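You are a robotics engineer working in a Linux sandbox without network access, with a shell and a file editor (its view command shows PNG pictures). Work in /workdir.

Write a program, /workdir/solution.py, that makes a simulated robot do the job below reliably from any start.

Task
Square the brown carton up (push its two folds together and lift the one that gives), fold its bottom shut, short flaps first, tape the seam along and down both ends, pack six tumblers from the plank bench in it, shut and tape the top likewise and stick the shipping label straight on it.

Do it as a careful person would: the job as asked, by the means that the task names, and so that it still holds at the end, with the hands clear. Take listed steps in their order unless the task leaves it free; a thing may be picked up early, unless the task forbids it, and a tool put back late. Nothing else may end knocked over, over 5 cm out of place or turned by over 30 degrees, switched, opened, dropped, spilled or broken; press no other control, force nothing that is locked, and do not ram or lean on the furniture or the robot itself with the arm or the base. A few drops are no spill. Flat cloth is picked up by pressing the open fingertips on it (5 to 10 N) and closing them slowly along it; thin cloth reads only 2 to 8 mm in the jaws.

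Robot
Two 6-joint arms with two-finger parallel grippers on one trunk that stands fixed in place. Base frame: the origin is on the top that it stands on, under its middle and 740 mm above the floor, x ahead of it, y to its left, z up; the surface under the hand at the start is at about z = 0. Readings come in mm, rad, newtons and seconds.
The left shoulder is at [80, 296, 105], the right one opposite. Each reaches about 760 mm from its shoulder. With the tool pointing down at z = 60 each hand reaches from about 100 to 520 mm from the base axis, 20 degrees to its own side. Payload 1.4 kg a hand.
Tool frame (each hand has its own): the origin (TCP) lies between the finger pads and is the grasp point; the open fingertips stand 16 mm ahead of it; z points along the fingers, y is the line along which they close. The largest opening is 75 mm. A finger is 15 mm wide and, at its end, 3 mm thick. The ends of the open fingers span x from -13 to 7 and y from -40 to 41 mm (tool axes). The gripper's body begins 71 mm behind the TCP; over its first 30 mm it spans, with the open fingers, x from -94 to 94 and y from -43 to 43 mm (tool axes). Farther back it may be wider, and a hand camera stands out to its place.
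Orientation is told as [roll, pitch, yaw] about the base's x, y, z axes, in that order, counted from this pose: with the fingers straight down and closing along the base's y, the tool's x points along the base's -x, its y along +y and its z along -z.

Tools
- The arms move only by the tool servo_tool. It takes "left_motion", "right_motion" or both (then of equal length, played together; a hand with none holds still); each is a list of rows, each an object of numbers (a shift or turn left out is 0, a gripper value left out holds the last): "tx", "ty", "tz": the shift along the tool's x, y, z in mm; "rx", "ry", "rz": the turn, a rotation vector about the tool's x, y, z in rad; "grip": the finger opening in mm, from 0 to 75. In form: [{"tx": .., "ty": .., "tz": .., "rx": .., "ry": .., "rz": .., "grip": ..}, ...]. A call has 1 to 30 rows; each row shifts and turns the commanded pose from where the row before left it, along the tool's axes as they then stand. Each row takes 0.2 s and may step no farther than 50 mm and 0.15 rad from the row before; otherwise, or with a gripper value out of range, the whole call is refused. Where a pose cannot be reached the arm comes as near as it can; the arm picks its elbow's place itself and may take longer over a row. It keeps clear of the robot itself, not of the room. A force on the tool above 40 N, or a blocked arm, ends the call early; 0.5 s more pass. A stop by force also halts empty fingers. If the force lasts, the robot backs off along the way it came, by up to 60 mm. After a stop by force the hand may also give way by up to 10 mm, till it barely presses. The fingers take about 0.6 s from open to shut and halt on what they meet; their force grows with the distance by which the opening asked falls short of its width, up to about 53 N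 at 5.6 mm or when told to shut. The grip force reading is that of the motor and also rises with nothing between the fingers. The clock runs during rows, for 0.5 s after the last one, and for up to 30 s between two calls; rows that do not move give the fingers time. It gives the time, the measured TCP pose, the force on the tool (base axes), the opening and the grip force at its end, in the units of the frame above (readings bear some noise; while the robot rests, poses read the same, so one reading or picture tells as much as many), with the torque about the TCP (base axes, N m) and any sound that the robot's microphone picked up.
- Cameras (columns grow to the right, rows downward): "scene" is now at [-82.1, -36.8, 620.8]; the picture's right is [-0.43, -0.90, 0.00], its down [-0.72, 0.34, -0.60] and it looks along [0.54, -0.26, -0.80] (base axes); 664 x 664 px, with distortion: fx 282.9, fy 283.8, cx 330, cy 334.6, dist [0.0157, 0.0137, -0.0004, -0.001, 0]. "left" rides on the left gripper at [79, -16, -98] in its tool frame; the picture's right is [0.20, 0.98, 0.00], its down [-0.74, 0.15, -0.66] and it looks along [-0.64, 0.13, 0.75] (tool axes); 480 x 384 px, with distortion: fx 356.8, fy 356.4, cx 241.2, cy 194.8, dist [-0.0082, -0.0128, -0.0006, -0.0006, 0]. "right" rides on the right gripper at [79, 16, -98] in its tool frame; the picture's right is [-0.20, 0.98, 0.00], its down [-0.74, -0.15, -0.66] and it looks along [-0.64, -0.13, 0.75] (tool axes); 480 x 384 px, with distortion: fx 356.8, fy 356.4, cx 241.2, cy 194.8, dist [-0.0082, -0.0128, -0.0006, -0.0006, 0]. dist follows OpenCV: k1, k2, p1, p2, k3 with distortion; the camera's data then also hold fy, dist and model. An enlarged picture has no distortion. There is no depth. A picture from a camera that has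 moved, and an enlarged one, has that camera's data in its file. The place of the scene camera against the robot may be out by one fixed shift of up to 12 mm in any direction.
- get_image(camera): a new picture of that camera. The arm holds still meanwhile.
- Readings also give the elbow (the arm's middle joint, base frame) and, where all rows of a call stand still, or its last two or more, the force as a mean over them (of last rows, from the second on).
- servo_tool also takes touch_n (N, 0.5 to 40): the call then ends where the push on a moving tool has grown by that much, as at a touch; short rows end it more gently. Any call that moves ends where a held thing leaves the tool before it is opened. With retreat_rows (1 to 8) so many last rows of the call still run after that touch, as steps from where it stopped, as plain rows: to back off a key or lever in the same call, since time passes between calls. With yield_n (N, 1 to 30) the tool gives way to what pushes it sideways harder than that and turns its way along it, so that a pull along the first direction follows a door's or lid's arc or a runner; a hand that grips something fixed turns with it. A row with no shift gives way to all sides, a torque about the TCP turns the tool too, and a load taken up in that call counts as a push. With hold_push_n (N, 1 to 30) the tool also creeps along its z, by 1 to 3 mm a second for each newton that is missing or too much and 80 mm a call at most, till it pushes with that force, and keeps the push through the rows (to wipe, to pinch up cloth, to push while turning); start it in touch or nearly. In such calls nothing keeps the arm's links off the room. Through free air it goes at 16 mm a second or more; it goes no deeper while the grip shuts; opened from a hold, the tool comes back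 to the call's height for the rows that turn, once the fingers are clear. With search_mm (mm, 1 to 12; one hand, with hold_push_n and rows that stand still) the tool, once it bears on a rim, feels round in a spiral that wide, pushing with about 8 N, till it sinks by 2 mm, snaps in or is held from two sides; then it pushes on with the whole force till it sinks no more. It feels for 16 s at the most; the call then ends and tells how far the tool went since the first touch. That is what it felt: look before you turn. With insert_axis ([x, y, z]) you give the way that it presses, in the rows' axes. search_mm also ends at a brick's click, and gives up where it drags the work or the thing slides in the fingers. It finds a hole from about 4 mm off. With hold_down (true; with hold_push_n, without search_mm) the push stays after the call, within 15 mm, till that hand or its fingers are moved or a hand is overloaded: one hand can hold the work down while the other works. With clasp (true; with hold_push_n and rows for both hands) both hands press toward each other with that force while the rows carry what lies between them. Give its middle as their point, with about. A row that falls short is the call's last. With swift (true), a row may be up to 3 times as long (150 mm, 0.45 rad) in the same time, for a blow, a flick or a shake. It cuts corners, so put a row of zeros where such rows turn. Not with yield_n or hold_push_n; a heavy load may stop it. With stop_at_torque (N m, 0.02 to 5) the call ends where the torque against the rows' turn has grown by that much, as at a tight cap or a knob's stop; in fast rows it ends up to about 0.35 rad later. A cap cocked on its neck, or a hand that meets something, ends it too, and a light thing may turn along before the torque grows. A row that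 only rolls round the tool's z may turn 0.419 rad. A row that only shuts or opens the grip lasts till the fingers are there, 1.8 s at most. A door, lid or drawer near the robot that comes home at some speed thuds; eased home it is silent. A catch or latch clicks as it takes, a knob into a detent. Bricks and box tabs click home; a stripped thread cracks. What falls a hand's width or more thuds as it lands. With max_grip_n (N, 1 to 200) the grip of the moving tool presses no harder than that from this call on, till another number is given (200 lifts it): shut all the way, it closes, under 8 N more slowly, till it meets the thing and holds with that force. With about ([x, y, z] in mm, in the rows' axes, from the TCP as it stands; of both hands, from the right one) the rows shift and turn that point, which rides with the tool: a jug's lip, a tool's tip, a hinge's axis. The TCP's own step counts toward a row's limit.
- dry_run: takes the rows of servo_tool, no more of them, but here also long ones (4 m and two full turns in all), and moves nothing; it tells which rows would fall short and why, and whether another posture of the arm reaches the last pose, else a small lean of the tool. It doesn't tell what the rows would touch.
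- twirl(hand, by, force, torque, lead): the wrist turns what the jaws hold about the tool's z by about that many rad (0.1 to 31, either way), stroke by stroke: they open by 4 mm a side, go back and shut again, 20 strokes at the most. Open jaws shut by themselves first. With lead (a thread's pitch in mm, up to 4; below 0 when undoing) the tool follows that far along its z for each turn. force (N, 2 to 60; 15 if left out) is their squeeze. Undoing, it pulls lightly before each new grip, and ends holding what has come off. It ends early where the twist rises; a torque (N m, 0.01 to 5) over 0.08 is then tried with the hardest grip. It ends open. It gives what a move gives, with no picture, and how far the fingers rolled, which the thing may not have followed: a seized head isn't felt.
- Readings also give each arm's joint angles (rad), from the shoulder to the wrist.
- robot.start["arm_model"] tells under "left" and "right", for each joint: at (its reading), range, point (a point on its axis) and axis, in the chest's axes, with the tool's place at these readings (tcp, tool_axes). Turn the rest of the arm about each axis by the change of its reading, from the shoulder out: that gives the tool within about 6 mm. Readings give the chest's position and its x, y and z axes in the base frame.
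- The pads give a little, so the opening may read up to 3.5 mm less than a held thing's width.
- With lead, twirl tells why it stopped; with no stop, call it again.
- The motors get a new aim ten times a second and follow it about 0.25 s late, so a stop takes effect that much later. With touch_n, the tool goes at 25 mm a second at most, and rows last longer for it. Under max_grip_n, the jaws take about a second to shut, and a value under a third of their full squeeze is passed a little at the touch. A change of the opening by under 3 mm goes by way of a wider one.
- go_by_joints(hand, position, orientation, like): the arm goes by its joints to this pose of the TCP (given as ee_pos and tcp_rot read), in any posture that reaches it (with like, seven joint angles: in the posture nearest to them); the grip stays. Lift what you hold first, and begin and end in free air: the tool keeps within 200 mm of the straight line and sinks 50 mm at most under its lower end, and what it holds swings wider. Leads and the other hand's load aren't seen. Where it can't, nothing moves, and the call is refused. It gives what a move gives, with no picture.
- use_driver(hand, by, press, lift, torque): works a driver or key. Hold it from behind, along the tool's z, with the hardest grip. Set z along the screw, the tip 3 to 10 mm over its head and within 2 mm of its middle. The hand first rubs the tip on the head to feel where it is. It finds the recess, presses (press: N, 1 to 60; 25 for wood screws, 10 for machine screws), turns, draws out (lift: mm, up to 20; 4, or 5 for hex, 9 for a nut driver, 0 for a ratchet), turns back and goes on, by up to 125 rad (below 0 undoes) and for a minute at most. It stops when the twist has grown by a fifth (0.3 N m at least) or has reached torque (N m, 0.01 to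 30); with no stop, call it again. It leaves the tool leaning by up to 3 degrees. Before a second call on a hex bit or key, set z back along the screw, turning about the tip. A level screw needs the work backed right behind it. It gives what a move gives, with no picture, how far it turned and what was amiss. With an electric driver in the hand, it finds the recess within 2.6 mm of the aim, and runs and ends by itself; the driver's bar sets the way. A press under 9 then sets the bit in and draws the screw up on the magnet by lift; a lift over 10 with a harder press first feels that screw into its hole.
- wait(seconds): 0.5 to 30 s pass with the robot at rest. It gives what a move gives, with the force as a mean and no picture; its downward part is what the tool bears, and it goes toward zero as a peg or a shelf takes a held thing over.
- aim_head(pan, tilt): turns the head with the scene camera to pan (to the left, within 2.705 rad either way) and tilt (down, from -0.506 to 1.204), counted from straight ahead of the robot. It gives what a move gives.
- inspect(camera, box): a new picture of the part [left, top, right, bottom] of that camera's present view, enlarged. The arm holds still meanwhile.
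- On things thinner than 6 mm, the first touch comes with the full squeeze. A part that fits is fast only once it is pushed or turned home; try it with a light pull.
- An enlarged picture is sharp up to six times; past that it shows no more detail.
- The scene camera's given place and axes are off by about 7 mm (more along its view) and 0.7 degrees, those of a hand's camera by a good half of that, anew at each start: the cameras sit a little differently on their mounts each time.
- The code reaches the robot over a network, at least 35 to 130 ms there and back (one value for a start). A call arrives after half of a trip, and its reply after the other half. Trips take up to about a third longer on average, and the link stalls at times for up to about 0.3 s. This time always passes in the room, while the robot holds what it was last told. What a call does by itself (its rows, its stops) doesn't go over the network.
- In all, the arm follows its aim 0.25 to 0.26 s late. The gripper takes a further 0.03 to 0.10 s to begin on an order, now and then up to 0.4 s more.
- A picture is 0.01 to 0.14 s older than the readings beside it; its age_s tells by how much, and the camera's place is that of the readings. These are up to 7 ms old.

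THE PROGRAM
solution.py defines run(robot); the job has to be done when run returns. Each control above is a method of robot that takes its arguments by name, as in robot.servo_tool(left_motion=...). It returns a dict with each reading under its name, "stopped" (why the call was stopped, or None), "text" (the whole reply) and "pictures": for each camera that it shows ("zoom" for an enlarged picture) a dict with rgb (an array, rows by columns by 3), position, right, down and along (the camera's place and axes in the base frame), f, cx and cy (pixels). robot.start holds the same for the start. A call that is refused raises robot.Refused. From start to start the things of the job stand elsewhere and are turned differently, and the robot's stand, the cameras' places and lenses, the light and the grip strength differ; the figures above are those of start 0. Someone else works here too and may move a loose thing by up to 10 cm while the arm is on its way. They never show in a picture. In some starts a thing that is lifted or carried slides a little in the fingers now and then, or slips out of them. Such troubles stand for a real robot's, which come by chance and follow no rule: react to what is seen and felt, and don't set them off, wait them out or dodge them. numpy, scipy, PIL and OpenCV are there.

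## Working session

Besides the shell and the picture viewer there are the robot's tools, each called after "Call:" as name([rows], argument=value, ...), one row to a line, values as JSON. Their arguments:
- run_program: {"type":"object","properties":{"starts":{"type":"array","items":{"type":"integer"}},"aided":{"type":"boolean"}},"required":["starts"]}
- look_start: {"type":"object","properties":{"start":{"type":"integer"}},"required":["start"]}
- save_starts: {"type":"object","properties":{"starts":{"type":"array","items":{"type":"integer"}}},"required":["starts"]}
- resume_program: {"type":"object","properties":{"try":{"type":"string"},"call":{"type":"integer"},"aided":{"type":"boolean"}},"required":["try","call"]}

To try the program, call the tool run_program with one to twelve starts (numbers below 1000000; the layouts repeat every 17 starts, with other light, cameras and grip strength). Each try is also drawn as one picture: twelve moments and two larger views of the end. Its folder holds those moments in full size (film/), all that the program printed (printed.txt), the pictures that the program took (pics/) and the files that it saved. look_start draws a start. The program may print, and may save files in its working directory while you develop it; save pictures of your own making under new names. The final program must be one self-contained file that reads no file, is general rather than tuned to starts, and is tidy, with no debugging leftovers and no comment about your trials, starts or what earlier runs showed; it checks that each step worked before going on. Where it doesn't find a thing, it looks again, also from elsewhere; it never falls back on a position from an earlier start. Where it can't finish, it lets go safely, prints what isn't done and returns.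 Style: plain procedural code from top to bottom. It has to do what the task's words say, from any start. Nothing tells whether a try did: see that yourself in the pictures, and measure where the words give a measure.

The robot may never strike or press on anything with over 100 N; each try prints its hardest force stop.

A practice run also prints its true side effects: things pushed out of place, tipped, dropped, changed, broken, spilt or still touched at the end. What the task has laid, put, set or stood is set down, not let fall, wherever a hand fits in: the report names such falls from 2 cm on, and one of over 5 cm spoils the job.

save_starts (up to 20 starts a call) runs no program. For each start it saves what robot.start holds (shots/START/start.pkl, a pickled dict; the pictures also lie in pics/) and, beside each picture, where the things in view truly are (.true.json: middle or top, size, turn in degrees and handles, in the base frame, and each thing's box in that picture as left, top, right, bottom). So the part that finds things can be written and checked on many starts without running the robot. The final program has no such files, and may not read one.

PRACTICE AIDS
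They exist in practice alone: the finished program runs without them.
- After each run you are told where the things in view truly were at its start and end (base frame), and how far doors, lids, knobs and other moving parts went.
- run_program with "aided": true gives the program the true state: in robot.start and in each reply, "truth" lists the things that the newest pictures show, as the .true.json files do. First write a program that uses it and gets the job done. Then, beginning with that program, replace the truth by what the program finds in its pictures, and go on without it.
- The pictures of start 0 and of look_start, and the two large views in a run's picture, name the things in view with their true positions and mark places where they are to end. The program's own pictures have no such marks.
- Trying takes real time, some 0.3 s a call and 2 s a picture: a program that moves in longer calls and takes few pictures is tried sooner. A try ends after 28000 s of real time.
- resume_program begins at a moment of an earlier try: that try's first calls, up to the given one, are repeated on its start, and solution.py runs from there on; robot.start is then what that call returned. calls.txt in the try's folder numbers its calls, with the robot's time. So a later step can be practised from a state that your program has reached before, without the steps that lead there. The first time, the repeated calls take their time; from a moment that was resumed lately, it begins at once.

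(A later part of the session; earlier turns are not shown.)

```bash
cd /workdir; cat src/b_move.py src/g_shift.py
```

```text
# ---------------------------------------------------------------- moving

STATE = {}
STIFFNESS = vec(80, 80, 80, 10.5, 10.5, 10.5)


class Trouble(Exception):
    """A step of the job could not be done."""


def begin(robot):
    STATE.update(robot=robot, reading=robot.start, scene_fix=np.eye(4),
                 sag=np.zeros(6), load={h: (0, None) for h in SIDE},
                 offset={h: np.zeros(6) for h in SIDE}, shift={h: np.zeros(3) for h in SIDE},
                 mount={h: np.eye(4) for h in SIDE}, solids={}, astray=set(), tumblers={}, holding={}, packed=[], held={h: np.zeros((0, 3)) for h in SIDE})
    STATE['command'] = {h: read_pose(h) for h in SIDE}


def read_joints(hand, reading=None):
    return np.delete((reading or STATE['reading'])[hand + '_joint angles'], 2)


def read_pose(hand, reading=None):
    reading = reading or STATE['reading']
    R = Rotation.from_euler('xyz', reading[hand + '_tcp_rot']).as_matrix() @ TOOL_DOWN
    return pose(reading[hand + '_ee_pos'], R)


def joint_error(hand, q):
    return STATE['offset'][hand] + STATE['sag'] * gravity_load(hand, q)


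def to_true(hand, T):
    """Where the tool truly is when it reads T."""
    q = ik(hand, T)[0]
    return true_pose(hand, q + joint_error(hand, q))


def true_pose(hand, q):
    return shifted(fk(hand, q), STATE['shift'][hand])


def true_joints(hand, T):
    return ik(hand, shifted(T, -STATE['shift'][hand]))[0]


def motor_joints(hand, T):
    q = true_joints(hand, T)
    return q - joint_error(hand, q - joint_error(hand, q)) + load_lead(hand, q)


def load_lead(hand, q):
    """How far the motors' aims must lead for the joints to bear what the hand carries."""
    weight, centre = STATE['load'][hand]
    return 1e-3 * weight * jacobian(hand, q, centre)[2] / STIFFNESS if weight else np.zeros(6)


def where(hand):
    return to_true(hand, read_pose(hand))


def aim(hand):
    told = ik(hand, STATE['command'][hand])[0]
    q = told + joint_error(hand, told)
    for _ in range(3):
        read = told - load_lead(hand, q)
        q = read + joint_error(hand, read)
    return true_pose(hand, q)


def jacobian(hand, q, point):
    """How a point of the tool shifts (mm) and how the tool turns for each joint."""
    T = fk(hand, q)
    others = [fk(hand, q + 1e-4 * step) for step in np.eye(6)]
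    return np.array([np.r_[apply(U, point) - apply(T, point), turn_vector(U[:3, :3] @ T[:3, :3].T)]
                     for U in others]).T / 1e-4


def pushing(hand, T, push, point=TIP):
    """The pose to ask for so that the soft arm, held at T, pushes with that force (N) at a point of the tool."""
    q, offset = true_joints(hand, T), STATE['offset'][hand]
    q = q + 1e-3 * jacobian(hand, q, point)[:3].T @ np.asarray(push, float) / STIFFNESS
    allowed = np.clip(q, Q_LOW + np.maximum(offset, 0) + 0.01, Q_HIGH + np.minimum(offset, 0) - 0.01)
    return true_pose(hand, allowed if np.abs(allowed - q).max() < 0.1 else q)


def tip_in(frame, hand, point=TIP):
    return apply(inverse(frame) @ where(hand), point)


def gap(hand):
    return STATE['reading'][hand + '_finger_gap']


def reach_margin(hand, T):
    q, margin = ik(hand, shifted(T, -STATE['shift'][hand]))
    q = q - STATE['offset'][hand]
    return min(margin, (q - Q_LOW).min(), (Q_HIGH - q).min())


def apart(A, B):
    """Distance (mm) and angle (rad) between two poses."""
    cosine = (np.trace(A[:3, :3].T @ B[:3, :3]) - 1) / 2
    return np.linalg.norm(A[:3, 3] - B[:3, 3]), np.arccos(np.clip(cosine, -1, 1))


def between(A, B, share):
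    turn = turn_vector(A[:3, :3].T @ B[:3, :3])
    return pose(A[:3, 3] + share * (B[:3, 3] - A[:3, 3]), A[:3, :3] @ turn_matrix(share * turn))


def play(paths, grips=None, **options):
    """Runs the hands through equally long lists of true poses, a row each. Tells whether it ended at a touch."""
    count = len(next(iter(paths.values())))
    for first in range(0, count, 30):
        motions = {}
        for hand, path in paths.items():
            rows = []
            for T in path[first:first + 30]:
                goal = fk(hand, motor_joints(hand, T))
                step = inverse(STATE['command'][hand]) @ goal
                row = dict(zip(('tx', 'ty', 'tz', 'rx', 'ry', 'rz'),
                               map(float, [*step[:3, 3], *turn_vector(step[:3, :3])])))
                if grips and hand in grips:
                    row['grip'] = float(grips[hand])
                rows.append(row)
                STATE['command'][hand] = goal
            motions[hand + '_motion'] = rows
        reading = STATE['reading'] = STATE['robot'].servo_tool(**motions, **options)
        if 'out of reach' in reading['text'] or reading['stopped']:
            print('   STOP', [l[:150] for l in reading['text'].split('\n') if ('stopped' in l and 'as was asked' not in l) or 'out of reach' in l])  # DEV
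            STATE['astray'] |= set(paths)
        if reading['stopped']:
            for hand in paths:
                STATE['command'][hand] = read_pose(hand)
            if 'touch_n' in options:
                return True
            raise Trouble('a move ended early: %s' % reading['stopped'])
    return False


def realign(hand):
    """After a move that ended early, gives the arm its aim anew as a whole pose. Needs free air."""
    if hand in STATE['astray']:
        T = STATE['command'][hand]
        angles = Rotation.from_matrix(T[:3, :3] @ TOOL_DOWN).as_euler('xyz')
        try:
            STATE['reading'] = STATE['robot'].go_by_joints(
                hand=hand, position=T[:3, 3].tolist(), orientation=angles.tolist(),
                like=np.insert(ik(hand, T)[0], 2, 0).tolist())
            STATE['astray'].discard(hand)
        except STATE['robot'].Refused as refusal:
            print('the %s arm keeps its aim: %s' % (hand, refusal))


def move(step=30.0, turn=0.11, grips=None, options=None, unbroken=False, **goals):
    """Straight lines through true poses; lists for two hands are passed point by point together. An unbroken move takes
    longer steps where it wouldn't fit into one call."""
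    goals = {h: g if isinstance(g, list) else [g] for h, g in goals.items()}
    legs = max(map(len, goals.values()))
    goals = {h: [aim(h)] + g + g[-1:] * (legs - len(g)) for h, g in goals.items()}
    spans = np.array([[apart(A, B) for A, B in zip(g, g[1:])] for g in goals.values()]).max(0)
    if unbroken:
        step = max(step, spans[:, 0].sum() / (29 - legs))
    counts = np.maximum(1, np.ceil((spans / [step, turn]).max(1) - 1e-6)).astype(int)
    paths = {h: [between(A, B, (i + 1) / count) for A, B, count in zip(g, g[1:], counts) for i in range(count)] for h, g in goals.items()}
    for h, path in paths.items():
        if min(reach_margin(h, T) for T in path) < 0:
            raise Trouble('the %s hand cannot reach along its way' % h)
    return play(paths, grips, **(options or {}))


def steer(hand, T, push=(0, 0, 0), lead=(0, 0, 0), within=5.0, rounds=2, axes=(1, 1, 1), step=10.0):
    """Brings the fingertips to a pose against what resists, aiming beyond it by what they fall short along the axes.
    Gives that lead, to be kept for the next stretch."""
    for _ in range(rounds):
        move(step=step, **{hand: shifted(pushing(hand, T, push), lead)})
        short = (apply(T, TIP) - apply(where(hand), TIP)) * axes
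        if np.linalg.norm(short) < within:
            break
        lead = np.clip(lead + short, -25, 25)
    return lead


def feel_down(hand, T, point=TIP):
    """Sets a point of the hand lightly on what it is meant to touch at T, and gives the height there."""
    move(step=5, **{hand: [shifted(T, 10 * Z), pushing(hand, shifted(T, -6 * Z), -3.5 * Z, point)]})
    return apply(where(hand), point)[2]


def pause(seconds):
    STATE['reading'] = STATE['robot'].wait(seconds=seconds)


def bear_down(hand, T, push):
    """Presses on what lies under the fingertips at T."""
    steer(hand, T, -push * Z, rounds=3, within=3, axes=(1, 1, 0))


def lean_on(hand, push, point=TIP):
    """Pushes from where the hand stands; less hard where the soft arm trails its aim so far that it counts as blocked."""
    T, resting = where(hand), read_pose(hand)
    for share in (1, 0.8, 0.6):
        try:
            return move(step=10, **{hand: pushing(hand, T, share * push, point)})
        except Trouble:
            if 'blocked' not in str(STATE['reading']['stopped']):
                raise
            STATE['command'][hand] = resting
    raise Trouble('the %s arm is blocked' % hand)


def joint_path(hand, waypoints, step=42.0):
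    path = []
    for qa, qb in zip(waypoints, waypoints[1:]):
        probes = [true_pose(hand, qa + (qb - qa) * k / 8) for k in range(9)]
        spans = np.array([apart(A, B) for A, B in zip(probes, probes[1:])])
        count = max(1, int(np.ceil(8 * (spans / [step, step / 320]).max())))
        path += [true_pose(hand, qa + (qb - qa) * (k + 1) / count) for k in range(count)]
    return path


def swing(grips=None, **goals):
    """Moves by the joints to true joint angles."""
    paths = {h: joint_path(h, [true_joints(h, aim(h)), np.asarray(q, float)]) for h, q in goals.items()}
    count = max(map(len, paths.values()))
    return play({h: p + p[-1:] * (count - len(p)) for h, p in paths.items()}, grips)


def set_grip(hand, opening, **options):
    play({hand: [aim(hand)]}, {hand: opening}, **options)
    return gap(hand)


# ---------------------------------------------------------------- shifting things over the bench

BENCH_FRICTION = 0.38
ASKEW = 5  # the open carton is clasped that far off its middle, so that the squeeze holds it open
WORK_ZONE = [solid(np.eye(4), (30, far), across, (0, 250)) for far, across in ((358, (-55, 30)), (335, (-130, 130)), (315, (-300, 320)))]
FEEDER_GRIPS = {'left': 0, 'right': 66}  # the aims of two hands that press hard overlap, so they must interlock
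FEEDER_OUTLINE = np.vstack([pieces_of(loop(rectangle(-26, 92, -60, 60, -40)))[:, 0], rectangle(-50, 0, -38, 38, 0)])


def frames_along(stations, spacing):
    frames = [stations[0]]
    for A, B in zip(stations, stations[1:]):
        count = max(1, int(np.ceil(max(np.divide(apart(A, B), (spacing, spacing / 200))))))
        frames += [between(A, B, (k + 1) / count) for k in range(count)]
    return frames


def sweep_room(frames, outline, boxes):
    """How far a thing stays from these boxes on its way. What it stands close to at first only must not get closer."""
    margin = np.inf
    for box in boxes:
        distances = [solid_distance(apply(T, outline), box).min() for T in frames]
        margin = min(margin, min(distances) + max(0, 22 - distances[0]))
    return margin


def drag_poses(frames, spots, opening, ignore):
    """The roomiest way for both right fingertips to stay on one of these spots of a thing while it passes the frames."""
    def ways():
        for spot, turn in itertools.product(spots, np.radians([0, 30, -30, 60, -60, 90, -90])):
            outward = [np.arctan2(*(apply(T, spot)[:2] - (60, -300))[::-1]) - yaw_of(T) for T in (frames[0], frames[-1])]
            azimuth = outward[0] + wrap(outward[1] - outward[0]) / 2 + turn
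            tilted = ((T @ fingers_at(spot, leaning(azimuth, tilt), (6, 0, 16)) for tilt in np.arange(0, 1.11, 0.05)) for T in frames)
            way = [next((T for T in poses if reach_margin('right', T) > 0.07), None) for poses in map(list, tilted)]
            if all(T is not None for T in way):
                yield [raised('right', way[0], 50), *way, raised('right', way[-1], 50)]

    return roomiest('right', ways(), opening, ignore, ample=18)


def drag(way, opening, push, weight, confirm):
    """Presses both fingertips on a thing and takes it along. The height of its top is felt anew for each stretch."""
    point = vec(6, 0, 16)
    travel({'right': opening}, right=way[0])
    confirm()
    move(step=10, right=[raised('right', way[1], 12), pushing('right', way[1], -0.6 * push * Z, point)])
    for first in range(1, len(way) - 2, 3):
        stretch = way[first:min(first + 4, len(way) - 1)]
        level = np.clip(apply(where('right'), point)[2] - apply(stretch[0], point)[2], -10, 10) * Z
        pull = BENCH_FRICTION * (push + weight) * unit(apply(stretch[-1], point) - apply(stretch[0], point) + 1e-6)
        move(step=12, right=[pushing('right', shifted(T, level), pull - push * Z, point) for T in stretch])
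        print('   drag', level[2].round(), (apply(where('right'), point) - apply(stretch[-1], point)).round())  # DEV
    here = where('right')
    move(step=8, right=[pushing('right', here, -0.6 * push * Z, point), raised('right', here, 15), raised('right', here, 50)])


def carry_poses(hand, start, goal, spot, opening, ignore, steepest=0.75):
    """Poses for clasping a spot of the wall on the hand's side, from one place to another."""
    def at(frame, out, lean):
        return frame @ on_wall(spot + SIDE[hand] * out * Y, -SIDE[hand] * Y, 0 * Z, lean)

    return roomiest(hand, ([raised(hand, at(start, 25, lean), up), at(start, 14, lean), at(start, 0, lean),
                            at(goal, 0, lean), at(goal, 16, lean), raised(hand, at(goal, 25, lean), 70)]
                           for up in (70, 35) for lean in (0.65, 0.5, 0.75, 0.35, 0.95, 1.1) if lean <= steepest), opening, ignore, ample=14)


def carry(poses, start, goal, grips, squeeze, pull, lift, confirm):
    """Clasps a thing between both hands and takes it from one place to another."""
    def clasped(hand, k, frame, up, force):
        return pushing(hand, shifted(poses[hand][k], up * Z), force - squeeze * SIDE[hand] * frame[:3, 1])

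    force = pull * unit(goal[:3, 3] - start[:3, 3] + 1e-6)
    travel(grips, **{h: poses[h][0] for h in SIDE})
    confirm()
    move(step=20, **{h: poses[h][1] for h in SIDE})
    ways = {h: [poses[h][2], clasped(h, 2, start, 0, 0), clasped(h, 2, start, lift, force),
                clasped(h, 3, goal, lift, force), clasped(h, 3, goal, 0, 0), poses[h][3], poses[h][4]] for h in SIDE}
    move(step=8, unbroken=squeeze > 10, **ways)
    move(step=20, **{h: poses[h][5] for h in SIDE})


def carton_clasp(goal):
    """Where the carton is clasped to take it to the goal: the margin, each hand's poses, and the two frames."""
    start, shape = STATE['carton'], STATE['shape']
    crosswise = abs(start[1, 0]) > 0.8
    turn = place(0, 0, -90 * np.sign(start[1, 0]) if crosswise else 0)
    across = (104 if crosswise else 74) * Y - ASKEW * ((shape is TUBE) * Z + (shape is STANDING) * X)
    options = []
    for ahead in (0, 8, 16):
        spot = vec(ahead, 0, max(55, shape['height']))
        plans = {h: carry_poses(h, start @ turn, goal @ turn, spot + SIDE[h] * across, 45, ['carton']) for h in SIDE}
        options.append((min(plan[0] for plan in plans.values()), {h: plans[h][1] for h in SIDE}, start @ turn, goal @ turn))
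        if options[-1][0] > 5 or shape is not TUBE:
            break
    return max(options, key=lambda option: option[0])


def bring_carton(goal, within=8.0):
    """Carries the carton to the goal unless it stands close enough to it."""
    for last in (False, False, True):
        distance, angle = apart(STATE['carton'], goal)
        if max(distance, 130 * angle) < within * (1 + last):
            return
        margin, poses, start, end = carton_clasp(goal)
        print('carry', round(distance), round(np.degrees(angle)), 'margin', round(margin))  # DEV
        if margin < -20 or last:
            raise Trouble('the carton cannot be brought to its place')
        loaded = len(STATE['packed']) / 6
        carry(poses, start, end, dict.fromkeys(SIDE, 45), 5 + 3 * loaded, loaded, 8, confirm_carton)
        see_carton((goal, STATE['shape']))


def feeder_clasp(goal, ignore=()):
    start, end = (T @ pose((41, 0, -LABEL_HEIGHT)) for T in (STATE['label'], goal))
    plans = {h: carry_poses(h, start, end, vec(0, 60 * SIDE[h], 35), FEEDER_GRIPS[h], ['feeder', 'label', *ignore], 1.1) for h in SIDE}
    return min(plan[0] for plan in plans.values()), {h: plans[h][1] for h in SIDE}, start, end


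def feeder_berth():
    """The nearest place for the feeder outside the work zone."""
    label, best = STATE['label'], (-np.inf, None)
    boxes = [STATE['solids'][name] for name in ('wall', 'leaflet', 'gun')]
    for shift in sorted([0 * Z, *level_grid(-10, 200, -200, 200, 10).reshape(-1, 3)], key=np.linalg.norm):
        goal = shifted(label, shift)
        if min(solid_distance(apply(goal, FEEDER_OUTLINE), zone).min() for zone in WORK_ZONE) > (8 if shift.any() else -3):
            if not shift.any():
                return label
            margin = sweep_room(frames_along([label, goal], 30), FEEDER_OUTLINE, boxes)
            margin = min(margin, feeder_clasp(goal, STATE['tumblers'])[0] if margin > best[0] else margin)
            best = max(best, (margin, goal), key=lambda option: option[0])
            if margin > 12:
                break
    print('berth', best[0], best[1][:2, 3] - label[:2, 3])  # DEV
    if best[0] < 0:
        raise Trouble('there is no place to slide the label feeder to')
    return best[1]


def slide_feeder(goal, confirm):
    margin, poses, start, end = feeder_clasp(goal)
    print('slide feeder', margin)  # DEV
    if margin < -5:
        raise Trouble('the hands have no room beside the label feeder')
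    carry(poses, start, end, FEEDER_GRIPS, 15, 7, 0, confirm)
    note_label(goal)
    park('left', 'right')
```

```bash
cd /workdir; cat src/a_kin.py src/b_room.py
```

```text
import itertools

import numpy as np
import cv2
from scipy.ndimage import gaussian_filter1d, map_coordinates
from scipy.optimize import least_squares
from scipy.spatial.distance import cdist
from scipy.spatial.transform import Rotation

# ---------------------------------------------------------------- geometry

SIDE = {'left': 1, 'right': -1}
OTHER = {'left': 'right', 'right': 'left'}
TOOL_DOWN = np.diag([-1.0, 1.0, -1.0])
Q_LOW = np.array([-2.583, -1.536, 0.035, -1.536, 0.035, -2.059])
Q_HIGH = np.array([3.019, 2.059, 3.054, 1.536, 3.107, 2.059])
UPPER_ARM, FOREARM, FOREARM_BEND, WRIST, HAND, CRANK = 264.0, 252.2, 0.2402, 74.0, 166.3, 44.0
X, Y, Z = np.eye(3)
TIP = np.array([3.0, 0.0, 16.0])


def vec(*values):
    return np.array(values, float)


def unit(v):
    return np.asarray(v, float) / np.linalg.norm(v)


def wrap(angle):
    return (angle + np.pi) % (2 * np.pi) - np.pi


def rx(a):
    c, s = np.cos(a), np.sin(a)
    return np.array([[1, 0, 0], [0, c, -s], [0, s, c]])


def ry(a):
    c, s = np.cos(a), np.sin(a)
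    return np.array([[c, 0, s], [0, 1, 0], [-s, 0, c]])


def rz(a):
    c, s = np.cos(a), np.sin(a)
    return np.array([[c, -s, 0], [s, c, 0], [0, 0, 1]])


def turn_matrix(rotvec):
    return cv2.Rodrigues(np.asarray(rotvec, float))[0]


def turn_vector(R):
    return Rotation.from_matrix(R).as_rotvec()


def pose(position=(0, 0, 0), R=None):
    T = np.eye(4)
    T[:3, 3] = position
    if R is not None:
        T[:3, :3] = R
    return T


def place(x, y, degrees):
    return pose((x, y, 0), rz(np.radians(degrees)))


def yaw_of(T):
    return np.arctan2(T[1, 0], T[0, 0])


def inverse(T):
    return pose(-T[:3, :3].T @ T[:3, 3], T[:3, :3].T)


def apply(T, points):
    return np.asarray(points, float) @ T[:3, :3].T + T[:3, 3]


def shifted(T, by):
    return pose(T[:3, 3] + by, T[:3, :3])


def tool_axes(along, closing):
    """Tool orientation from the fingers' direction and their closing line."""
    z = unit(along)
    y = unit(closing - np.dot(closing, z) * z)
    return np.column_stack([np.cross(y, z), y, z])


def leaning(azimuth, tilt):
    """Fingers that point down and, by tilt, toward the azimuth; their closing line stays level."""
    return rz(azimuth) @ ry(-tilt) @ TOOL_DOWN


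def fingers_at(tip, R, point=TIP):
    return pose(np.asarray(tip, float) - R @ point, R)


def on_wall(spot, inward, twist, lean):
    """Both fingertips on an upright wall, their line twisted from level and the hand leaning over it."""
    closing = turn_matrix(twist) @ np.cross(Z, inward)
    return fingers_at(spot, tool_axes(np.cos(lean) * inward + np.sin(lean) * np.cross(closing, inward), closing))


def arm_chain(hand, q):
    """Tool pose and the shoulder, elbow, two wrist points and the wrist motor's end for joint angles q."""
    s = -SIDE[hand]
    swing = rz(s * q[0])
    shoulder = vec(60, 300 * SIDE[hand], 105.1) + 20 * swing[:, 0]
    elbow = shoulder + UPPER_ARM * swing @ ry(q[1])[:, 2]
    knuckle = elbow + FOREARM * swing @ ry(q[1] + q[2] - FOREARM_BEND)[:, 2]
    B = swing @ ry(q[1] + q[2] + q[3])
    wrist = knuckle + WRIST * B[:, 2]
    R = B @ rx(s * (q[4] - np.pi / 2)) @ rz(s * q[5])
    return pose(wrist + R @ [CRANK, 0, HAND], R), np.array([shoulder, elbow, knuckle, wrist, wrist - 72 * B[:, 0]])


def fk(hand, q):
    return arm_chain(hand, q)[0]


def ik(hand, T):
    """Joint angles for a tool pose, and their least distance from a limit (below 0: out of reach)."""
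    s = -SIDE[hand]
    w = T[:3, 3] - T[:3, :3] @ [CRANK, 0, HAND] - [60, 300 * SIDE[hand], 105.1]
    swing = np.arctan2(w[1], w[0])
    M = rz(-swing) @ T[:3, :3]
    side, pitch = -np.arcsin(np.clip(M[1, 2], -1, 1)), np.arctan2(M[0, 2], M[2, 2])
    N = (ry(pitch) @ rx(side)).T @ M
    u, v = np.hypot(w[0], w[1]) - 20 - WRIST * np.sin(pitch), w[2] - WRIST * np.cos(pitch)
    c = (u * u + v * v - UPPER_ARM ** 2 - FOREARM ** 2) / (2 * UPPER_ARM * FOREARM)
    bend = np.arccos(np.clip(c, -1, 1))
    q2 = np.arctan2(u, v) - np.arctan2(FOREARM * np.sin(bend), UPPER_ARM + FOREARM * np.cos(bend))
    q3 = bend + FOREARM_BEND
    q = vec(s * swing, q2, q3, wrap(pitch - q2 - q3), np.pi / 2 + s * side, s * np.arctan2(N[1, 0], N[0, 0]))
    return q, min((q - Q_LOW).min(), (Q_HIGH - q).min(), 4 * (1 - c))


def gravity_load(hand, q):
    """Rough torque (N m) that the arm's own weight puts on each joint."""
    T, (shoulder, elbow, knuckle, wrist, _) = arm_chain(hand, q)
    places = np.array([(shoulder + elbow) / 2, (elbow + knuckle) / 2, (knuckle + wrist) / 2, wrist,
                       wrist + T[:3, :3] @ [5, 0, 80]])
    weights = 9.81e-3 * vec(1.2, 1.0, 0.45, 0.4, 0.7)
    swing = rz(-SIDE[hand] * q[0])
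    load = np.zeros(6)
    for joint, first, point in ((1, 0, shoulder), (2, 1, elbow), (3, 2, knuckle)):
        load[joint] = weights[first:] @ ((places[first:] - point) @ swing[:, 0])
    return load


# ---------------------------------------------------------------- room to move

def hand_points(hand, opening):
    """Points on the outline of a gripper and its camera, in the tool's frame."""
    points = []
    for s in (1, -1):
        for x, z, thick in ((7, 16, 2), (-4, 16, 2), (7, -15, 7), (-35, -15, 7), (7, -40, 18), (-62, -42, 18),
                            (-92, -58, 27), (-45, -58, 27), (7, -58, 27)):
            points += [(x, s * opening / 2, z), (x, s * min(opening / 2 + thick, 56), z)]
        points += [(x, s * 43, z) for x in (-92, -45, 5) for z in (-70, -95)]
    points += [(-CRANK + 30 * np.cos(a), 30 * np.sin(a), z) for a in np.arange(8) * np.pi / 4 for z in (-120, -155, -190)]
    side = -16 * SIDE[hand]
    points += [vec(90, side, -116) + 18 * s * axis for s in (1, -1) for axis in np.eye(3)]
    return np.array(points + [(x, side / 2, -123) for x in (10, 35, 60)], float)


def line_distance(points, a, b):
    share = np.clip((points - a) @ (b - a) / ((b - a) @ (b - a)), 0, 1)
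    return np.linalg.norm(points - a - share[:, None] * (b - a), axis=1).min()


def postures(hand, T, outline):
    """Points of a hand and its arm, as they truly stand and as the robot reckons them, with the thickness around each."""
    q = true_joints(hand, T)
    clouds = []
    for angles, shift in ((q, STATE['shift'][hand]), (q - joint_error(hand, q), 0)):
        tool, joints = arm_chain(hand, angles)
        arm = joints[:-1, None] + np.linspace(0, 1, 6)[:, None] * np.diff(joints, axis=0)[:, None]
        clouds.append(np.vstack([arm.reshape(-1, 3), apply(tool, outline)]) + shift)
    return clouds, np.r_[np.full(24, 36), np.zeros(len(outline))]


def body_room(hand, clouds):
    margin, foot = np.inf, vec(60, 300 * SIDE[hand], 0)
    for cloud, shift in zip(clouds, (STATE['shift'][hand], 0)):
        arm, points = cloud[:24], cloud[24:]
        margin = min(margin, line_distance(points - shift, foot, foot + 110 * Z) - 80,
                     line_distance(points, arm[0], arm[5]) - 62, line_distance(points, 0 * Z, 600 * Z) - 32,
                     line_distance(points, 0 * Z, 30 * Z) - 55, line_distance(arm, 0 * Z, 600 * Z) - 62)
    return margin


def bench_room(cloud, outline):
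    return min(cloud[24:][outline[:, 2] < -30, 2].min() - 5, cloud[12:24, 2].min() - 45)


def room(hand, T, outline):
    """The least of a pose's margins, in mm: to the bench, to the robot's own body and (scaled) to the joints' limits."""
    margin = 100 * reach_margin(hand, T)
    if margin < 0:
        return margin
    clouds = postures(hand, T, outline)[0]
    return min(margin, body_room(hand, clouds), bench_room(clouds[0], outline))


def pushing_room(hand, T, push, opening=0):
    """The margin to the robot's own body and to the joints' limits of the aim for a push."""
    T = pushing(hand, T, push)
    return min(100 * reach_margin(hand, T) + 15, body_room(hand, postures(hand, T, hand_points(hand, opening))[0][1:] * 2))


def raised(hand, T, height):
    """The pose that much higher, leaning away from the arm's base as little as the wrist allows."""
    across = unit(np.cross(T[:3, 3] - [60, 300 * SIDE[hand], 0], Z))
    poses = [pose(T[:3, 3] + height * Z, turn_matrix(tilt * across) @ T[:3, :3]) for tilt in np.arange(0, 0.8, 0.04)]
    return max(poses, key=lambda U: min(0.08, reach_margin(hand, U)))


def solid(frame, *spans):
    """A box, given by its spans along the frame's axes."""
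    return inverse(frame @ pose(np.mean(spans, 1))), np.ptp(spans, axis=1) / 2


def solid_distance(points, box):
    over = np.abs(apply(box[0], points)) - box[1]
    return np.linalg.norm(np.maximum(over, 0), axis=-1) + np.minimum(over.max(-1), 0)


def arm_at(hand, T=None, opening=None):
    """The points of an arm, for the other one to keep clear of."""
    return postures(hand, aim(hand) if T is None else T, hand_points(hand, gap(hand) if opening is None else opening))


def clearance(hand, T, outline, ignore=(), other=None, floor=-np.inf):
    """Like room, and also to the things on the bench, to the other arm, and of the lowest point to a floor."""
    margin = 100 * reach_margin(hand, T)
    if margin < 0:
        return margin - 30
    clouds, thick = postures(hand, T, outline)
    margin = min(margin + 15, body_room(hand, clouds), bench_room(clouds[0], outline))
    load = apply(T, STATE['held'][hand])
    points, around = np.vstack([clouds[0], load]), np.r_[thick, np.zeros(len(load))]
    margin = min(margin, points[:, 2].min() - floor)
    for name, box in STATE['solids'].items():
        if name not in ignore:
            margin = min(margin, (solid_distance(points, box) - around).min())
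    if other is not None:
        for own, size, theirs in ((points, around, other[0][0]), (clouds[1], thick, other[0][1])):
            margin = min(margin, (cdist(own, theirs) - size[:, None] - other[1]).min() - 10)
    return margin


def joint_ways(first, last):
    """Lists of joint angles to pass: straight, then more and more raised, then by ever wider detours."""
    yield [first, last]
    lift = vec(0, 1, 1, 1, 1, 0)
    for up, over in sorted(itertools.product((0, 0.3, 0.6, 1), repeat=2), key=sum)[1:]:
        yield [first] + [q + share * lift * (PARKED - q) for q, share in ((first, up), (last, over)) if share] + [last]
    chance = np.random.default_rng(0)
    for spread in np.linspace(0.15, 0.7, 300):
        vias = first + np.outer((0.3, 0.7), last - first) + spread * (chance.normal(size=6) + chance.normal(size=(2, 6)) / 2)
        yield [first, *np.clip(vias, Q_LOW + 0.25, Q_HIGH - 0.25), last]


def plan_way(hand, goal, opening, other):
    """The first of these ways that keeps 25 mm from everything, or as much as its ends allow."""
    outline = hand_points(hand, opening)
    ends = [(T[:3, 3], clearance(hand, T, outline, other=other, floor=0)) for T in (aim(hand), goal)]
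    best = (-np.inf, None)
    for way in joint_ways(true_joints(hand, aim(hand)), true_joints(hand, goal)):
        spare = np.inf
        for q in np.vstack([np.linspace(a, b, 2 + int(np.abs(b - a).max() / 0.07))[1:] for a, b in zip(way, way[1:])]):
            T = true_pose(hand, q)
            needed = min(25, *(margin - 4 + 0.15 * np.linalg.norm(T[:3, 3] - end) for end, margin in ends))
            spare = min(spare, clearance(hand, T, outline, other=other, floor=0) - needed)
            if spare < best[0]:
                break
        best = max(best, (spare, way), key=lambda option: option[0])
        if spare >= 0:
            break
    if best[0] < 0 or min(m for _, m in ends) < 8: print('   tight way', hand, round(best[0]), [round(m) for _, m in ends])  # DEV
    if best[0] < -18:
        raise Trouble('no free way for the %s arm' % hand)
    return joint_path(hand, best[1])


def travel(grips=None, **goals):
    """Takes one hand or both through free air to poses that may lie far off."""
    paths = {}
    for hand, goal in goals.items():
        if reach_margin(hand, goal) < 0:
            raise Trouble('the %s hand cannot reach its goal' % hand)
        opening = max((grips or {}).get(hand, 0), gap(hand))
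        paths[hand] = plan_way(hand, goal, opening, None if OTHER[hand] in goals else arm_at(OTHER[hand]))
    count = max(map(len, paths.values()))
    paths = {h: p + p[-1:] * (count - len(p)) for h, p in paths.items()}
    if len(paths) == 2 and min(clearance('left', A, hand_points('left', 75), STATE['solids'], arm_at('right', B, 75))
                               for A, B in list(zip(paths['left'], paths['right']))[2:-2] or [goals.values()]) < 0:
        for hand, goal in goals.items():
            travel(grips, **{hand: goal})
    else:
        play(paths, grips)
    for hand in goals:
        realign(hand)


def park(*hands):
    goals = {h: true_pose(h, PARKED) for h in hands if np.abs(true_joints(h, aim(h)) - PARKED).max() > 0.05}
    if goals:
        travel(**goals)


def roomiest(hand, ways, opening=0, ignore=(), other=None, extra=lambda T: np.inf, ample=25):
    """Of several lists of poses, the first with ample clearance or else the clearest, and its margin."""
    outline = hand_points(hand, opening)
    best = (-np.inf, None)
    for way in ways:
        margin = ample
        for T in way:
            margin = min(margin, clearance(hand, T, outline, ignore, other), extra(T))
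            if margin <= best[0]:
                break
        else:
            best = (margin, way)
            if margin >= ample:
                break
    return best
```

```bash
cd /workdir; cat src/f_look.py src/h_tumbler.py
```

```text
# ---------------------------------------------------------------- keeping track of the things

def note_carton(frame, shape, skew=0):
    points = carton_panels(**shape)[0].reshape(-1, 3)
    STATE['carton'], STATE['shape'], STATE['skew'] = frame, shape, skew
    STATE['solids']['carton'] = solid(frame, *zip(points.min(0) * [1, 1, 0] - 1, points.max(0) + 1))


def note_label(label):
    STATE['label'] = label
    STATE['solids']['feeder'] = solid(label, (-26, 92), (-60, 60), (-75, 0))
    if 'labelled' not in STATE:
        STATE['solids']['label'] = solid(label, (-50, -26), (-38, 38), (-4, 2))


def note_gun(gun):
    STATE['gun'] = gun
    STATE['solids']['gun'] = solid(gun, (40, 243), (-46, 81), (-29, 29))
    STATE['solids']['handle'] = solid(gun, (-64, 40), (-11, 11), (-29, 16))


def note_tumbler(name, spot):
    STATE['tumblers'][name] = vec(*spot[:2], 0)
    STATE['solids'][name] = solid(pose((*spot[:2], 0)), (-23, 23), (-23, 23), (0, GLASS_HEIGHT))


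def forget_tumbler(name):
    del STATE['tumblers'][name], STATE['solids'][name]


def turn_head(by):
    if by != STATE.get('head turn', 0):
        STATE['robot'].aim_head(pan=HEAD[0] + by, tilt=HEAD[1])
        STATE['head turn'] = by
    STATE['overview'] = look('scene')
    return STATE['overview']


def search(what, find):
    """Tries find on an overview of the bench; if need be again with the right arm swung aside and the head turned."""
    park('left', 'right')
    for posture, head in ((PARKED, 0), (AWAY, 0), (AWAY, -0.3), (PARKED, 0.4)):
        if np.abs(true_joints('right', aim('right')) - posture).max() > 0.05:
            travel(right=true_pose('right', posture))
        found = find(turn_head(head))
        if found is not None:
            break
    if head:
        turn_head(0)
    park('right')
    if found is None:
        raise Trouble('%s not found' % what)
    return found


def fixtures_in(view):
    (wall_score, wall), (leaflet_score, leaflet) = find_wall(view), find_leaflet(view)
    return (wall, leaflet) if wall_score > 0.3 and leaflet_score > 0.2 else None


def label_near(guess):
    view = look_at(corners(guess, (-90, 90), (-80, 80), (0,)))
    label, size = fit_label(view, guess)
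    return label if np.abs(size - (100, 76)).max() < 5 else None


def label_in(view):
    return next((label for label in (label_near(guess) for _, guess in label_guesses(view)) if label is not None), None)


def gun_in(view):
    for _, guess in gun_guesses(view):
        gun, share = fit_gun(look_at(corners(guess, (-90, 200), (-50, 100), (-29, 29))), guess)
        print('gun', gun[:2, 3], np.degrees(yaw_of(gun)), share)  # DEV
        if share > 0.33:
            return gun
    return None


def flat_carton_in(view):
    for _, guess in flat_carton_guesses(view):
        close = look_at(corners(guess, (-190, 190), (-135, 135), (0,)))
        frame, support = max((fit_carton(close, FLAT, guess @ place(0, 0, turn)) for turn in (0, 180)), key=lambda fit: fit[1])
        if support > 0.7:
            return frame
    return None


def bench_closeups(view, first):
    """Enlarged pictures of the bench, tile by tile from a first place on, each with its tile. Last, the left hand's
    camera looks at what the carton hides."""
    grid, free = free_wood(view)
    tiles = [(x, x + 240, y, y + 270) for x in (-60, 180, 420) for y in (-540, -270, 0, 270)]
    for x0, x1, y0, y1 in sorted(tiles, key=lambda t: np.hypot(t[0] + 120 - first[0], t[2] + 135 - first[1])):
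        if free[(grid[..., 0] > x0) & (grid[..., 0] < x1) & (grid[..., 1] > y0) & (grid[..., 1] < y1)].any():
            yield look_at(corners(np.eye(4), (x0 - 25, x1 + 25), (y0 - 25, y1 + 25), (GLASS_HEIGHT,))), (x0 - 4, x1 + 4, y0 - 4, y1 + 4)
    for y in (230, 110) * (STATE['shape'] is not FLAT):
        travel(left=pose((400, y, 165), leaning(-1.45, 0.1)))
        close = look('left')
        park('left')
        yield close, (300, 500, y - 220, y - 20)


def tumblers_on_bench(view):
    """The tumblers that are not packed yet, looked for till all of them are beyond doubt."""
    known, count, found = list(STATE['tumblers'].values()), 6 - len(STATE['packed']), []
    for close, (x0, x1, y0, y1) in bench_closeups(view, np.mean([vec(280, -50, 0)] + 9 * known, 0)):
        for score, spot in tumblers_in(close, (x0, x1, y0, y1)):
            if (x0 < spot[0] < x1 and y0 < spot[1] < y1 and all(np.hypot(*(spot - s)) > 30 for _, s in found)
                    and min(solid_distance(vec(*spot, 5), STATE['solids'][name]) for name in ('carton', 'feeder')) > 10):
                found.append((score + any(np.hypot(*(spot - s[:2])) < 10 for s in known), spot))
        if sum(score > 0.55 for score, _ in found) >= count:
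            break
    return [spot for _, spot in sorted(found, key=lambda find: -find[0])[:count]] if len(found) >= count else None


def see_tumblers():
    spots = search('tumblers', tumblers_on_bench)
    for name in list(STATE['tumblers']):
        forget_tumbler(name)
    for k, spot in enumerate(spots):
        note_tumbler('tumbler %d' % k, spot)
    print('tumblers', np.round(spots).tolist())  # DEV


def see_gun():
    note_gun(search('tape gun', gun_in))


def see_label():
    note_label(search('label', label_in))


def carton_view(frame, shape, margin):
    points = carton_panels(**shape)[0].reshape(-1, 3)
    return look_at(corners(frame, *zip(points.min(0) - [margin, margin, 0], points.max(0) + [margin, margin, 0])))


def see_carton(*expected):
    """Finds the carton in one of the expected (frame, shape) pairs, at first near them and then farther off, and gives
    its shape. Without any, it is expected as last noted."""
    expected = expected or [(STATE['carton'], STATE['shape'])]
    for margin, shifts, needed in ((50, (0,), 0.7), (140, (-100, -50, 0, 50, 100), 0.62)):
        view = carton_view(*expected[0], margin)
        fits = [(*fit_carton(view, shape, shifted(frame, (dx, dy, 0)), 32, 0.24), shape)
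                for frame, shape in expected for dx in shifts for dy in shifts]
        frame, support, shape = max(fits, key=lambda fit: fit[1])
        frame, support, skew = fit_skewed(view, shape, frame)
        DEV_CARTON(frame, [round(f[1], 2) for f in fits[:4]] + [support, skew])  # DEV
        if support > needed:
            note_carton(frame, shape, skew)
            STATE['carton view'] = view
            return shape
        park(*(h for h in SIDE if h not in STATE['holding']))
    raise Trouble('the carton is not to be seen in the shape that it should have')


def see_flaps(*flaps):
    """The angles of these upper flaps in the last picture of the carton."""
    shape = {'upper': (0, 0, 0, 0), 'skew': STATE['skew']} | STATE['shape']
    upper = flap_angles(STATE['carton view'], shape, STATE['carton'], flaps)['upper']
    print('flaps', upper)  # DEV
    return [upper[k] for k in flaps]


def confirm_carton():
    """With the hands beside it, makes sure that the carton still stands where it did."""
    frame, shape = STATE['carton'], STATE['shape'] | {'skew': STATE['skew']}
    view = carton_view(frame, shape, 20)
    seen, support = fit_carton(view, shape, frame, 14, 0)
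    unmoved = edge_support(view, in_sight(view, frame, *carton_panels(**shape)))
    print('confirm', round(unmoved, 2), round(support, 2), round(apart(seen, frame)[0]))  # DEV
    if max(support, unmoved) < 0.45 or (apart(seen, frame)[0] > 9 and support > unmoved + 0.05):
        raise Trouble('the carton has been moved')


def survey():
    wall, leaflet = search('wall and leaflet', fixtures_in)
    STATE['solids']['wall'] = solid(wall, (0, 200), (-2000, 2000), (-100, 1500))
    STATE['solids']['leaflet'] = solid(leaflet @ pose(R=ry(np.pi / 6)), (0, 170), (-210, 210), (0, 306))
    STATE['wood'] = free_wood(STATE['overview'])
    see_label()
    note_carton(search('carton', flat_carton_in), FLAT)
    see_tumblers()
    see_gun()
    STATE['homes'] = {'label': STATE['label'], 'gun': STATE['gun']}


# ---------------------------------------------------------------- tumblers

GLASS_GRIP = 49.0
GRASP_TILTS = (0, 0.3, 0.5, 0.7)
ROW_Y = 39.0


def tumbler_grasp(hand, spot, tilt, name):
    """The roomiest pose with that tilt for holding a tumbler at a spot on the bench, and its margin."""
    outward = np.arctan2(spot[1] - 300 * SIDE[hand], spot[0] - 60)
    grasps = (pose((*spot[:2], GLASS_GRIP), leaning(outward + turn, tilt))
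              for turn in np.radians([0, 20, -20, 40, -40, 60, -60, 80, -80, 100, -100]))
    margin, way = roomiest(hand, ([T, raised(hand, T, 65)] for T in grasps if reach_margin(hand, shifted(T, 12 * Z)) > 0.05), 68, [name], ample=14)
    return margin, way and way[0]


def confirm_tumbler(hand, spot):
    """Where the hand's camera sees the tumbler under it. A place that surprises has to show in two pictures."""
    (x, y), expected = spot, spot
    for within in (4, 1.5):
        rims = tumblers_in(look(hand), (x - 15, x + 15, y - 15, y + 15), hidden=5)
        seen = min((rim for score, rim in rims if score > 0.45), default=vec(1e3, 1e3), key=lambda rim: np.hypot(*(rim - spot)))
        print('take', hand, spot.round(), (seen - spot).round(1))  # DEV
        if np.hypot(*(seen - expected)) < within and np.hypot(*(seen - spot)) < 15:
            return seen
        expected = seen
    raise Trouble('a tumbler is not where it was')


def take_tumbler(hand, name, grasp):
    travel({hand: 68}, **{hand: raised(hand, grasp, 65)})
    seen = confirm_tumbler(hand, grasp[:2, 3])
    grasp = pose((*seen, GLASS_GRIP), grasp[:3, :3])
    move(step=15, **{hand: [raised(hand, grasp, 30), grasp]})
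    if not 38 < set_grip(hand, 0, max_grip_n=15) < 54:
        set_grip(hand, 68)
        raise Trouble('the fingers have missed a tumbler')
    forget_tumbler(name)
    held = where(hand)
    STATE['holding'][hand] = (name, grasp, held[2, 3])
    STATE['held'][hand] = apply(inverse(held), np.vstack([ring_of(GLASS_RADIUS, (*held[:2, 3], z), 6) for z in (0, 58)]))
    move(step=20, **{hand: [raised(hand, grasp, 30), raised(hand, grasp, 65)]})


def let_go(hand, opening):
    set_grip(hand, opening)
    del STATE['holding'][hand]
    STATE['held'][hand], STATE['load'][hand] = np.zeros((0, 3)), (0, None)


def put_tumbler(hand, spot):
    name, _, height = STATE['holding'][hand]
    spot = shifted(spot, (height - spot[2, 3]) * Z)
    travel(**{hand: raised(hand, spot, 65)})
    move(step=15, **{hand: [raised(hand, spot, 30), raised(hand, spot, 8), shifted(spot, -3 * Z)]})
    here = where(hand)
    let_go(hand, 68)
    note_tumbler(name, here[:3, 3])
    move(step=20, **{hand: [raised(hand, spot, 30), raised(hand, spot, 65)]})


def base_distance(hand, spot):
    return np.hypot(spot[0] - 60, spot[1] - 300 * SIDE[hand])


def free_spots(name, zones):
    """Places on the bench where a tumbler would stand clear of the zones and of everything else."""
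    grid, free = (a[::4, ::4] for a in STATE['wood'])
    spots = grid[(free > 40) & (grid[..., 0] > 100) & (grid[..., 0] < 560) & (np.abs(grid[..., 1]) < 520)]
    for margin, box in [(35, zone) for zone in zones] + [(58, box) for n, box in STATE['solids'].items() if n != name]:
        spots = spots[solid_distance(spots + 10 * Z, box) > margin]
    return spots


def relocate(name, spots, takers=()):
    """Moves a tumbler to the first of these spots that a hand can set it down on, and from which these takers can
    grip it upright. Tells whether there was one."""
    for needed in (10, 3):
        grasps = [(h, tilt, *tumbler_grasp(h, STATE['tumblers'][name], tilt, name)) for tilt in GRASP_TILTS for h in SIDE]
        grasps = [grasp for grasp in grasps if grasp[2] > needed]
        for spot in spots if grasps else ():
            for hand, tilt, _, grasp in grasps:
                margin, there = tumbler_grasp(hand, spot, tilt, name)
                if margin > needed and all(tumbler_grasp(h, spot, 0, name)[0] > needed for h in takers):
                    print('relocate', hand, tilt, spot[:2])  # DEV
                    park(OTHER[hand])
                    take_tumbler(hand, name, grasp)
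                    put_tumbler(hand, there)
                    return True
    return False


def clear_tumblers(zones):
    """Sets the tumblers that stand in these zones aside, if possible where the hands that will pack them reach well."""
    def blocking():
        return [n for n, spot in STATE['tumblers'].items() if min(solid_distance(spot + 10 * Z, zone) for zone in zones) < 30]

    def best_spots(name):
        aside = [spot for n, spot in STATE['tumblers'].items() if n not in blocking()]
        short = [h for h in ('right', 'left') if sum(base_distance(h, spot) < 440 for spot in aside) < 3] or ['left']
        return sorted(free_spots(name, zones), key=lambda spot: np.linalg.norm(spot - STATE['tumblers'][name]) + 3 * min(
            max(0, base_distance(h, spot) - 435) + 30 * k for k, h in enumerate(short)))

    while blocking():
        if not any(relocate(name, best_spots(name)) for name in sorted(blocking(), key=lambda n: -STATE['tumblers'][n][0])):
            raise Trouble('a tumbler cannot be moved out of the way')
    park('left', 'right')


def well_path(hand, x, y, heights):
    """Poses above one another in the open carton, tilted only as far as the wrist needs at each height."""
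    path = []
    for z in heights:
        poses = [STATE['carton'] @ pose((x, y, z), leaning(-SIDE[hand] * np.pi / 2, tilt)) for tilt in np.arange(0, 0.9, 0.04)]
        path.append(next((T for T in poses if reach_margin(hand, T) > 0.05), poses[0]))
    return path


def shove_tumbler(hand, end):
    """With shut fingers, pushes the last tumbler of the hand's row into the corner at that end."""
    y = ROW_Y * SIDE[hand]
    set_grip(hand, 0, max_grip_n=200)
    move(step=15, **{hand: well_path(hand, 0, y, (120, 56))})
    steer(hand, well_path(hand, 46 * end, y, (56,))[0], within=3, step=6, axes=(1, 1, 0))
    print('   shoved', tip_in(STATE['carton'], hand).round())  # DEV
    move(step=20, **{hand: well_path(hand, 25 * end, y, (70, 120, 155, 185, 215, 245))})


def pack_tumbler(hand):
    """Sets the held tumbler down in the hand's own row: the first two go into its corners, the third between them."""
    end = (1, -1, 0)[STATE['packed'].count(hand)]
    seat = (9 if end else 5) + STATE['holding'][hand][2]
    path = well_path(hand, 38 * end, ROW_Y * SIDE[hand], (245, 215, 185, 155, 120, seat + 10, seat - 3))
    confirm_carton()
    travel(**{hand: path[0]})
    move(step=15, **{hand: path[1:]})
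    above = where(hand)[2, 3] - seat
    print('   packed', hand, tip_in(STATE['carton'], hand, (0, 0, 0)).round(), round(above), gap(hand))  # DEV
    if above > 14:
        move(step=15, **{hand: path[4::-1]})
        raise Trouble('a tumbler does not go down to the floor of the carton')
    let_go(hand, 58)
    STATE['packed'].append(hand)
    move(step=15, **{hand: path[4]})
    if end:
        shove_tumbler(hand, end)
    else:
        move(step=20, **{hand: path[3::-1]})


def pack_next():
    """Packs one tumbler, or else moves one to where a hand whose row isn't full can grip it upright."""
    hands = [h for h in ('right', 'left') if STATE['packed'].count(h) < 3]
    options = [(base_distance(OTHER[h], spot), h, name, *tumbler_grasp(h, spot, 0, name))
               for h in hands for name, spot in STATE['tumblers'].items()]
    options = [option for option in options if option[3] > 5]
    if options:
        _, hand, name, _, grasp = max(options, key=lambda option: option[0])
        park(OTHER[hand])
        take_tumbler(hand, name, grasp)
        pack_tumbler(hand)
        park(hand)
        see_carton()
    elif not any(relocate(name, sorted(free_spots(name, []), key=lambda s: np.linalg.norm(s - spot)
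                                       + 5 * max(0, base_distance(hands[0], s) - 430)), hands[:1])
                 for name, spot in list(STATE['tumblers'].items())):
        raise Trouble('no hand can get at a tumbler')
```

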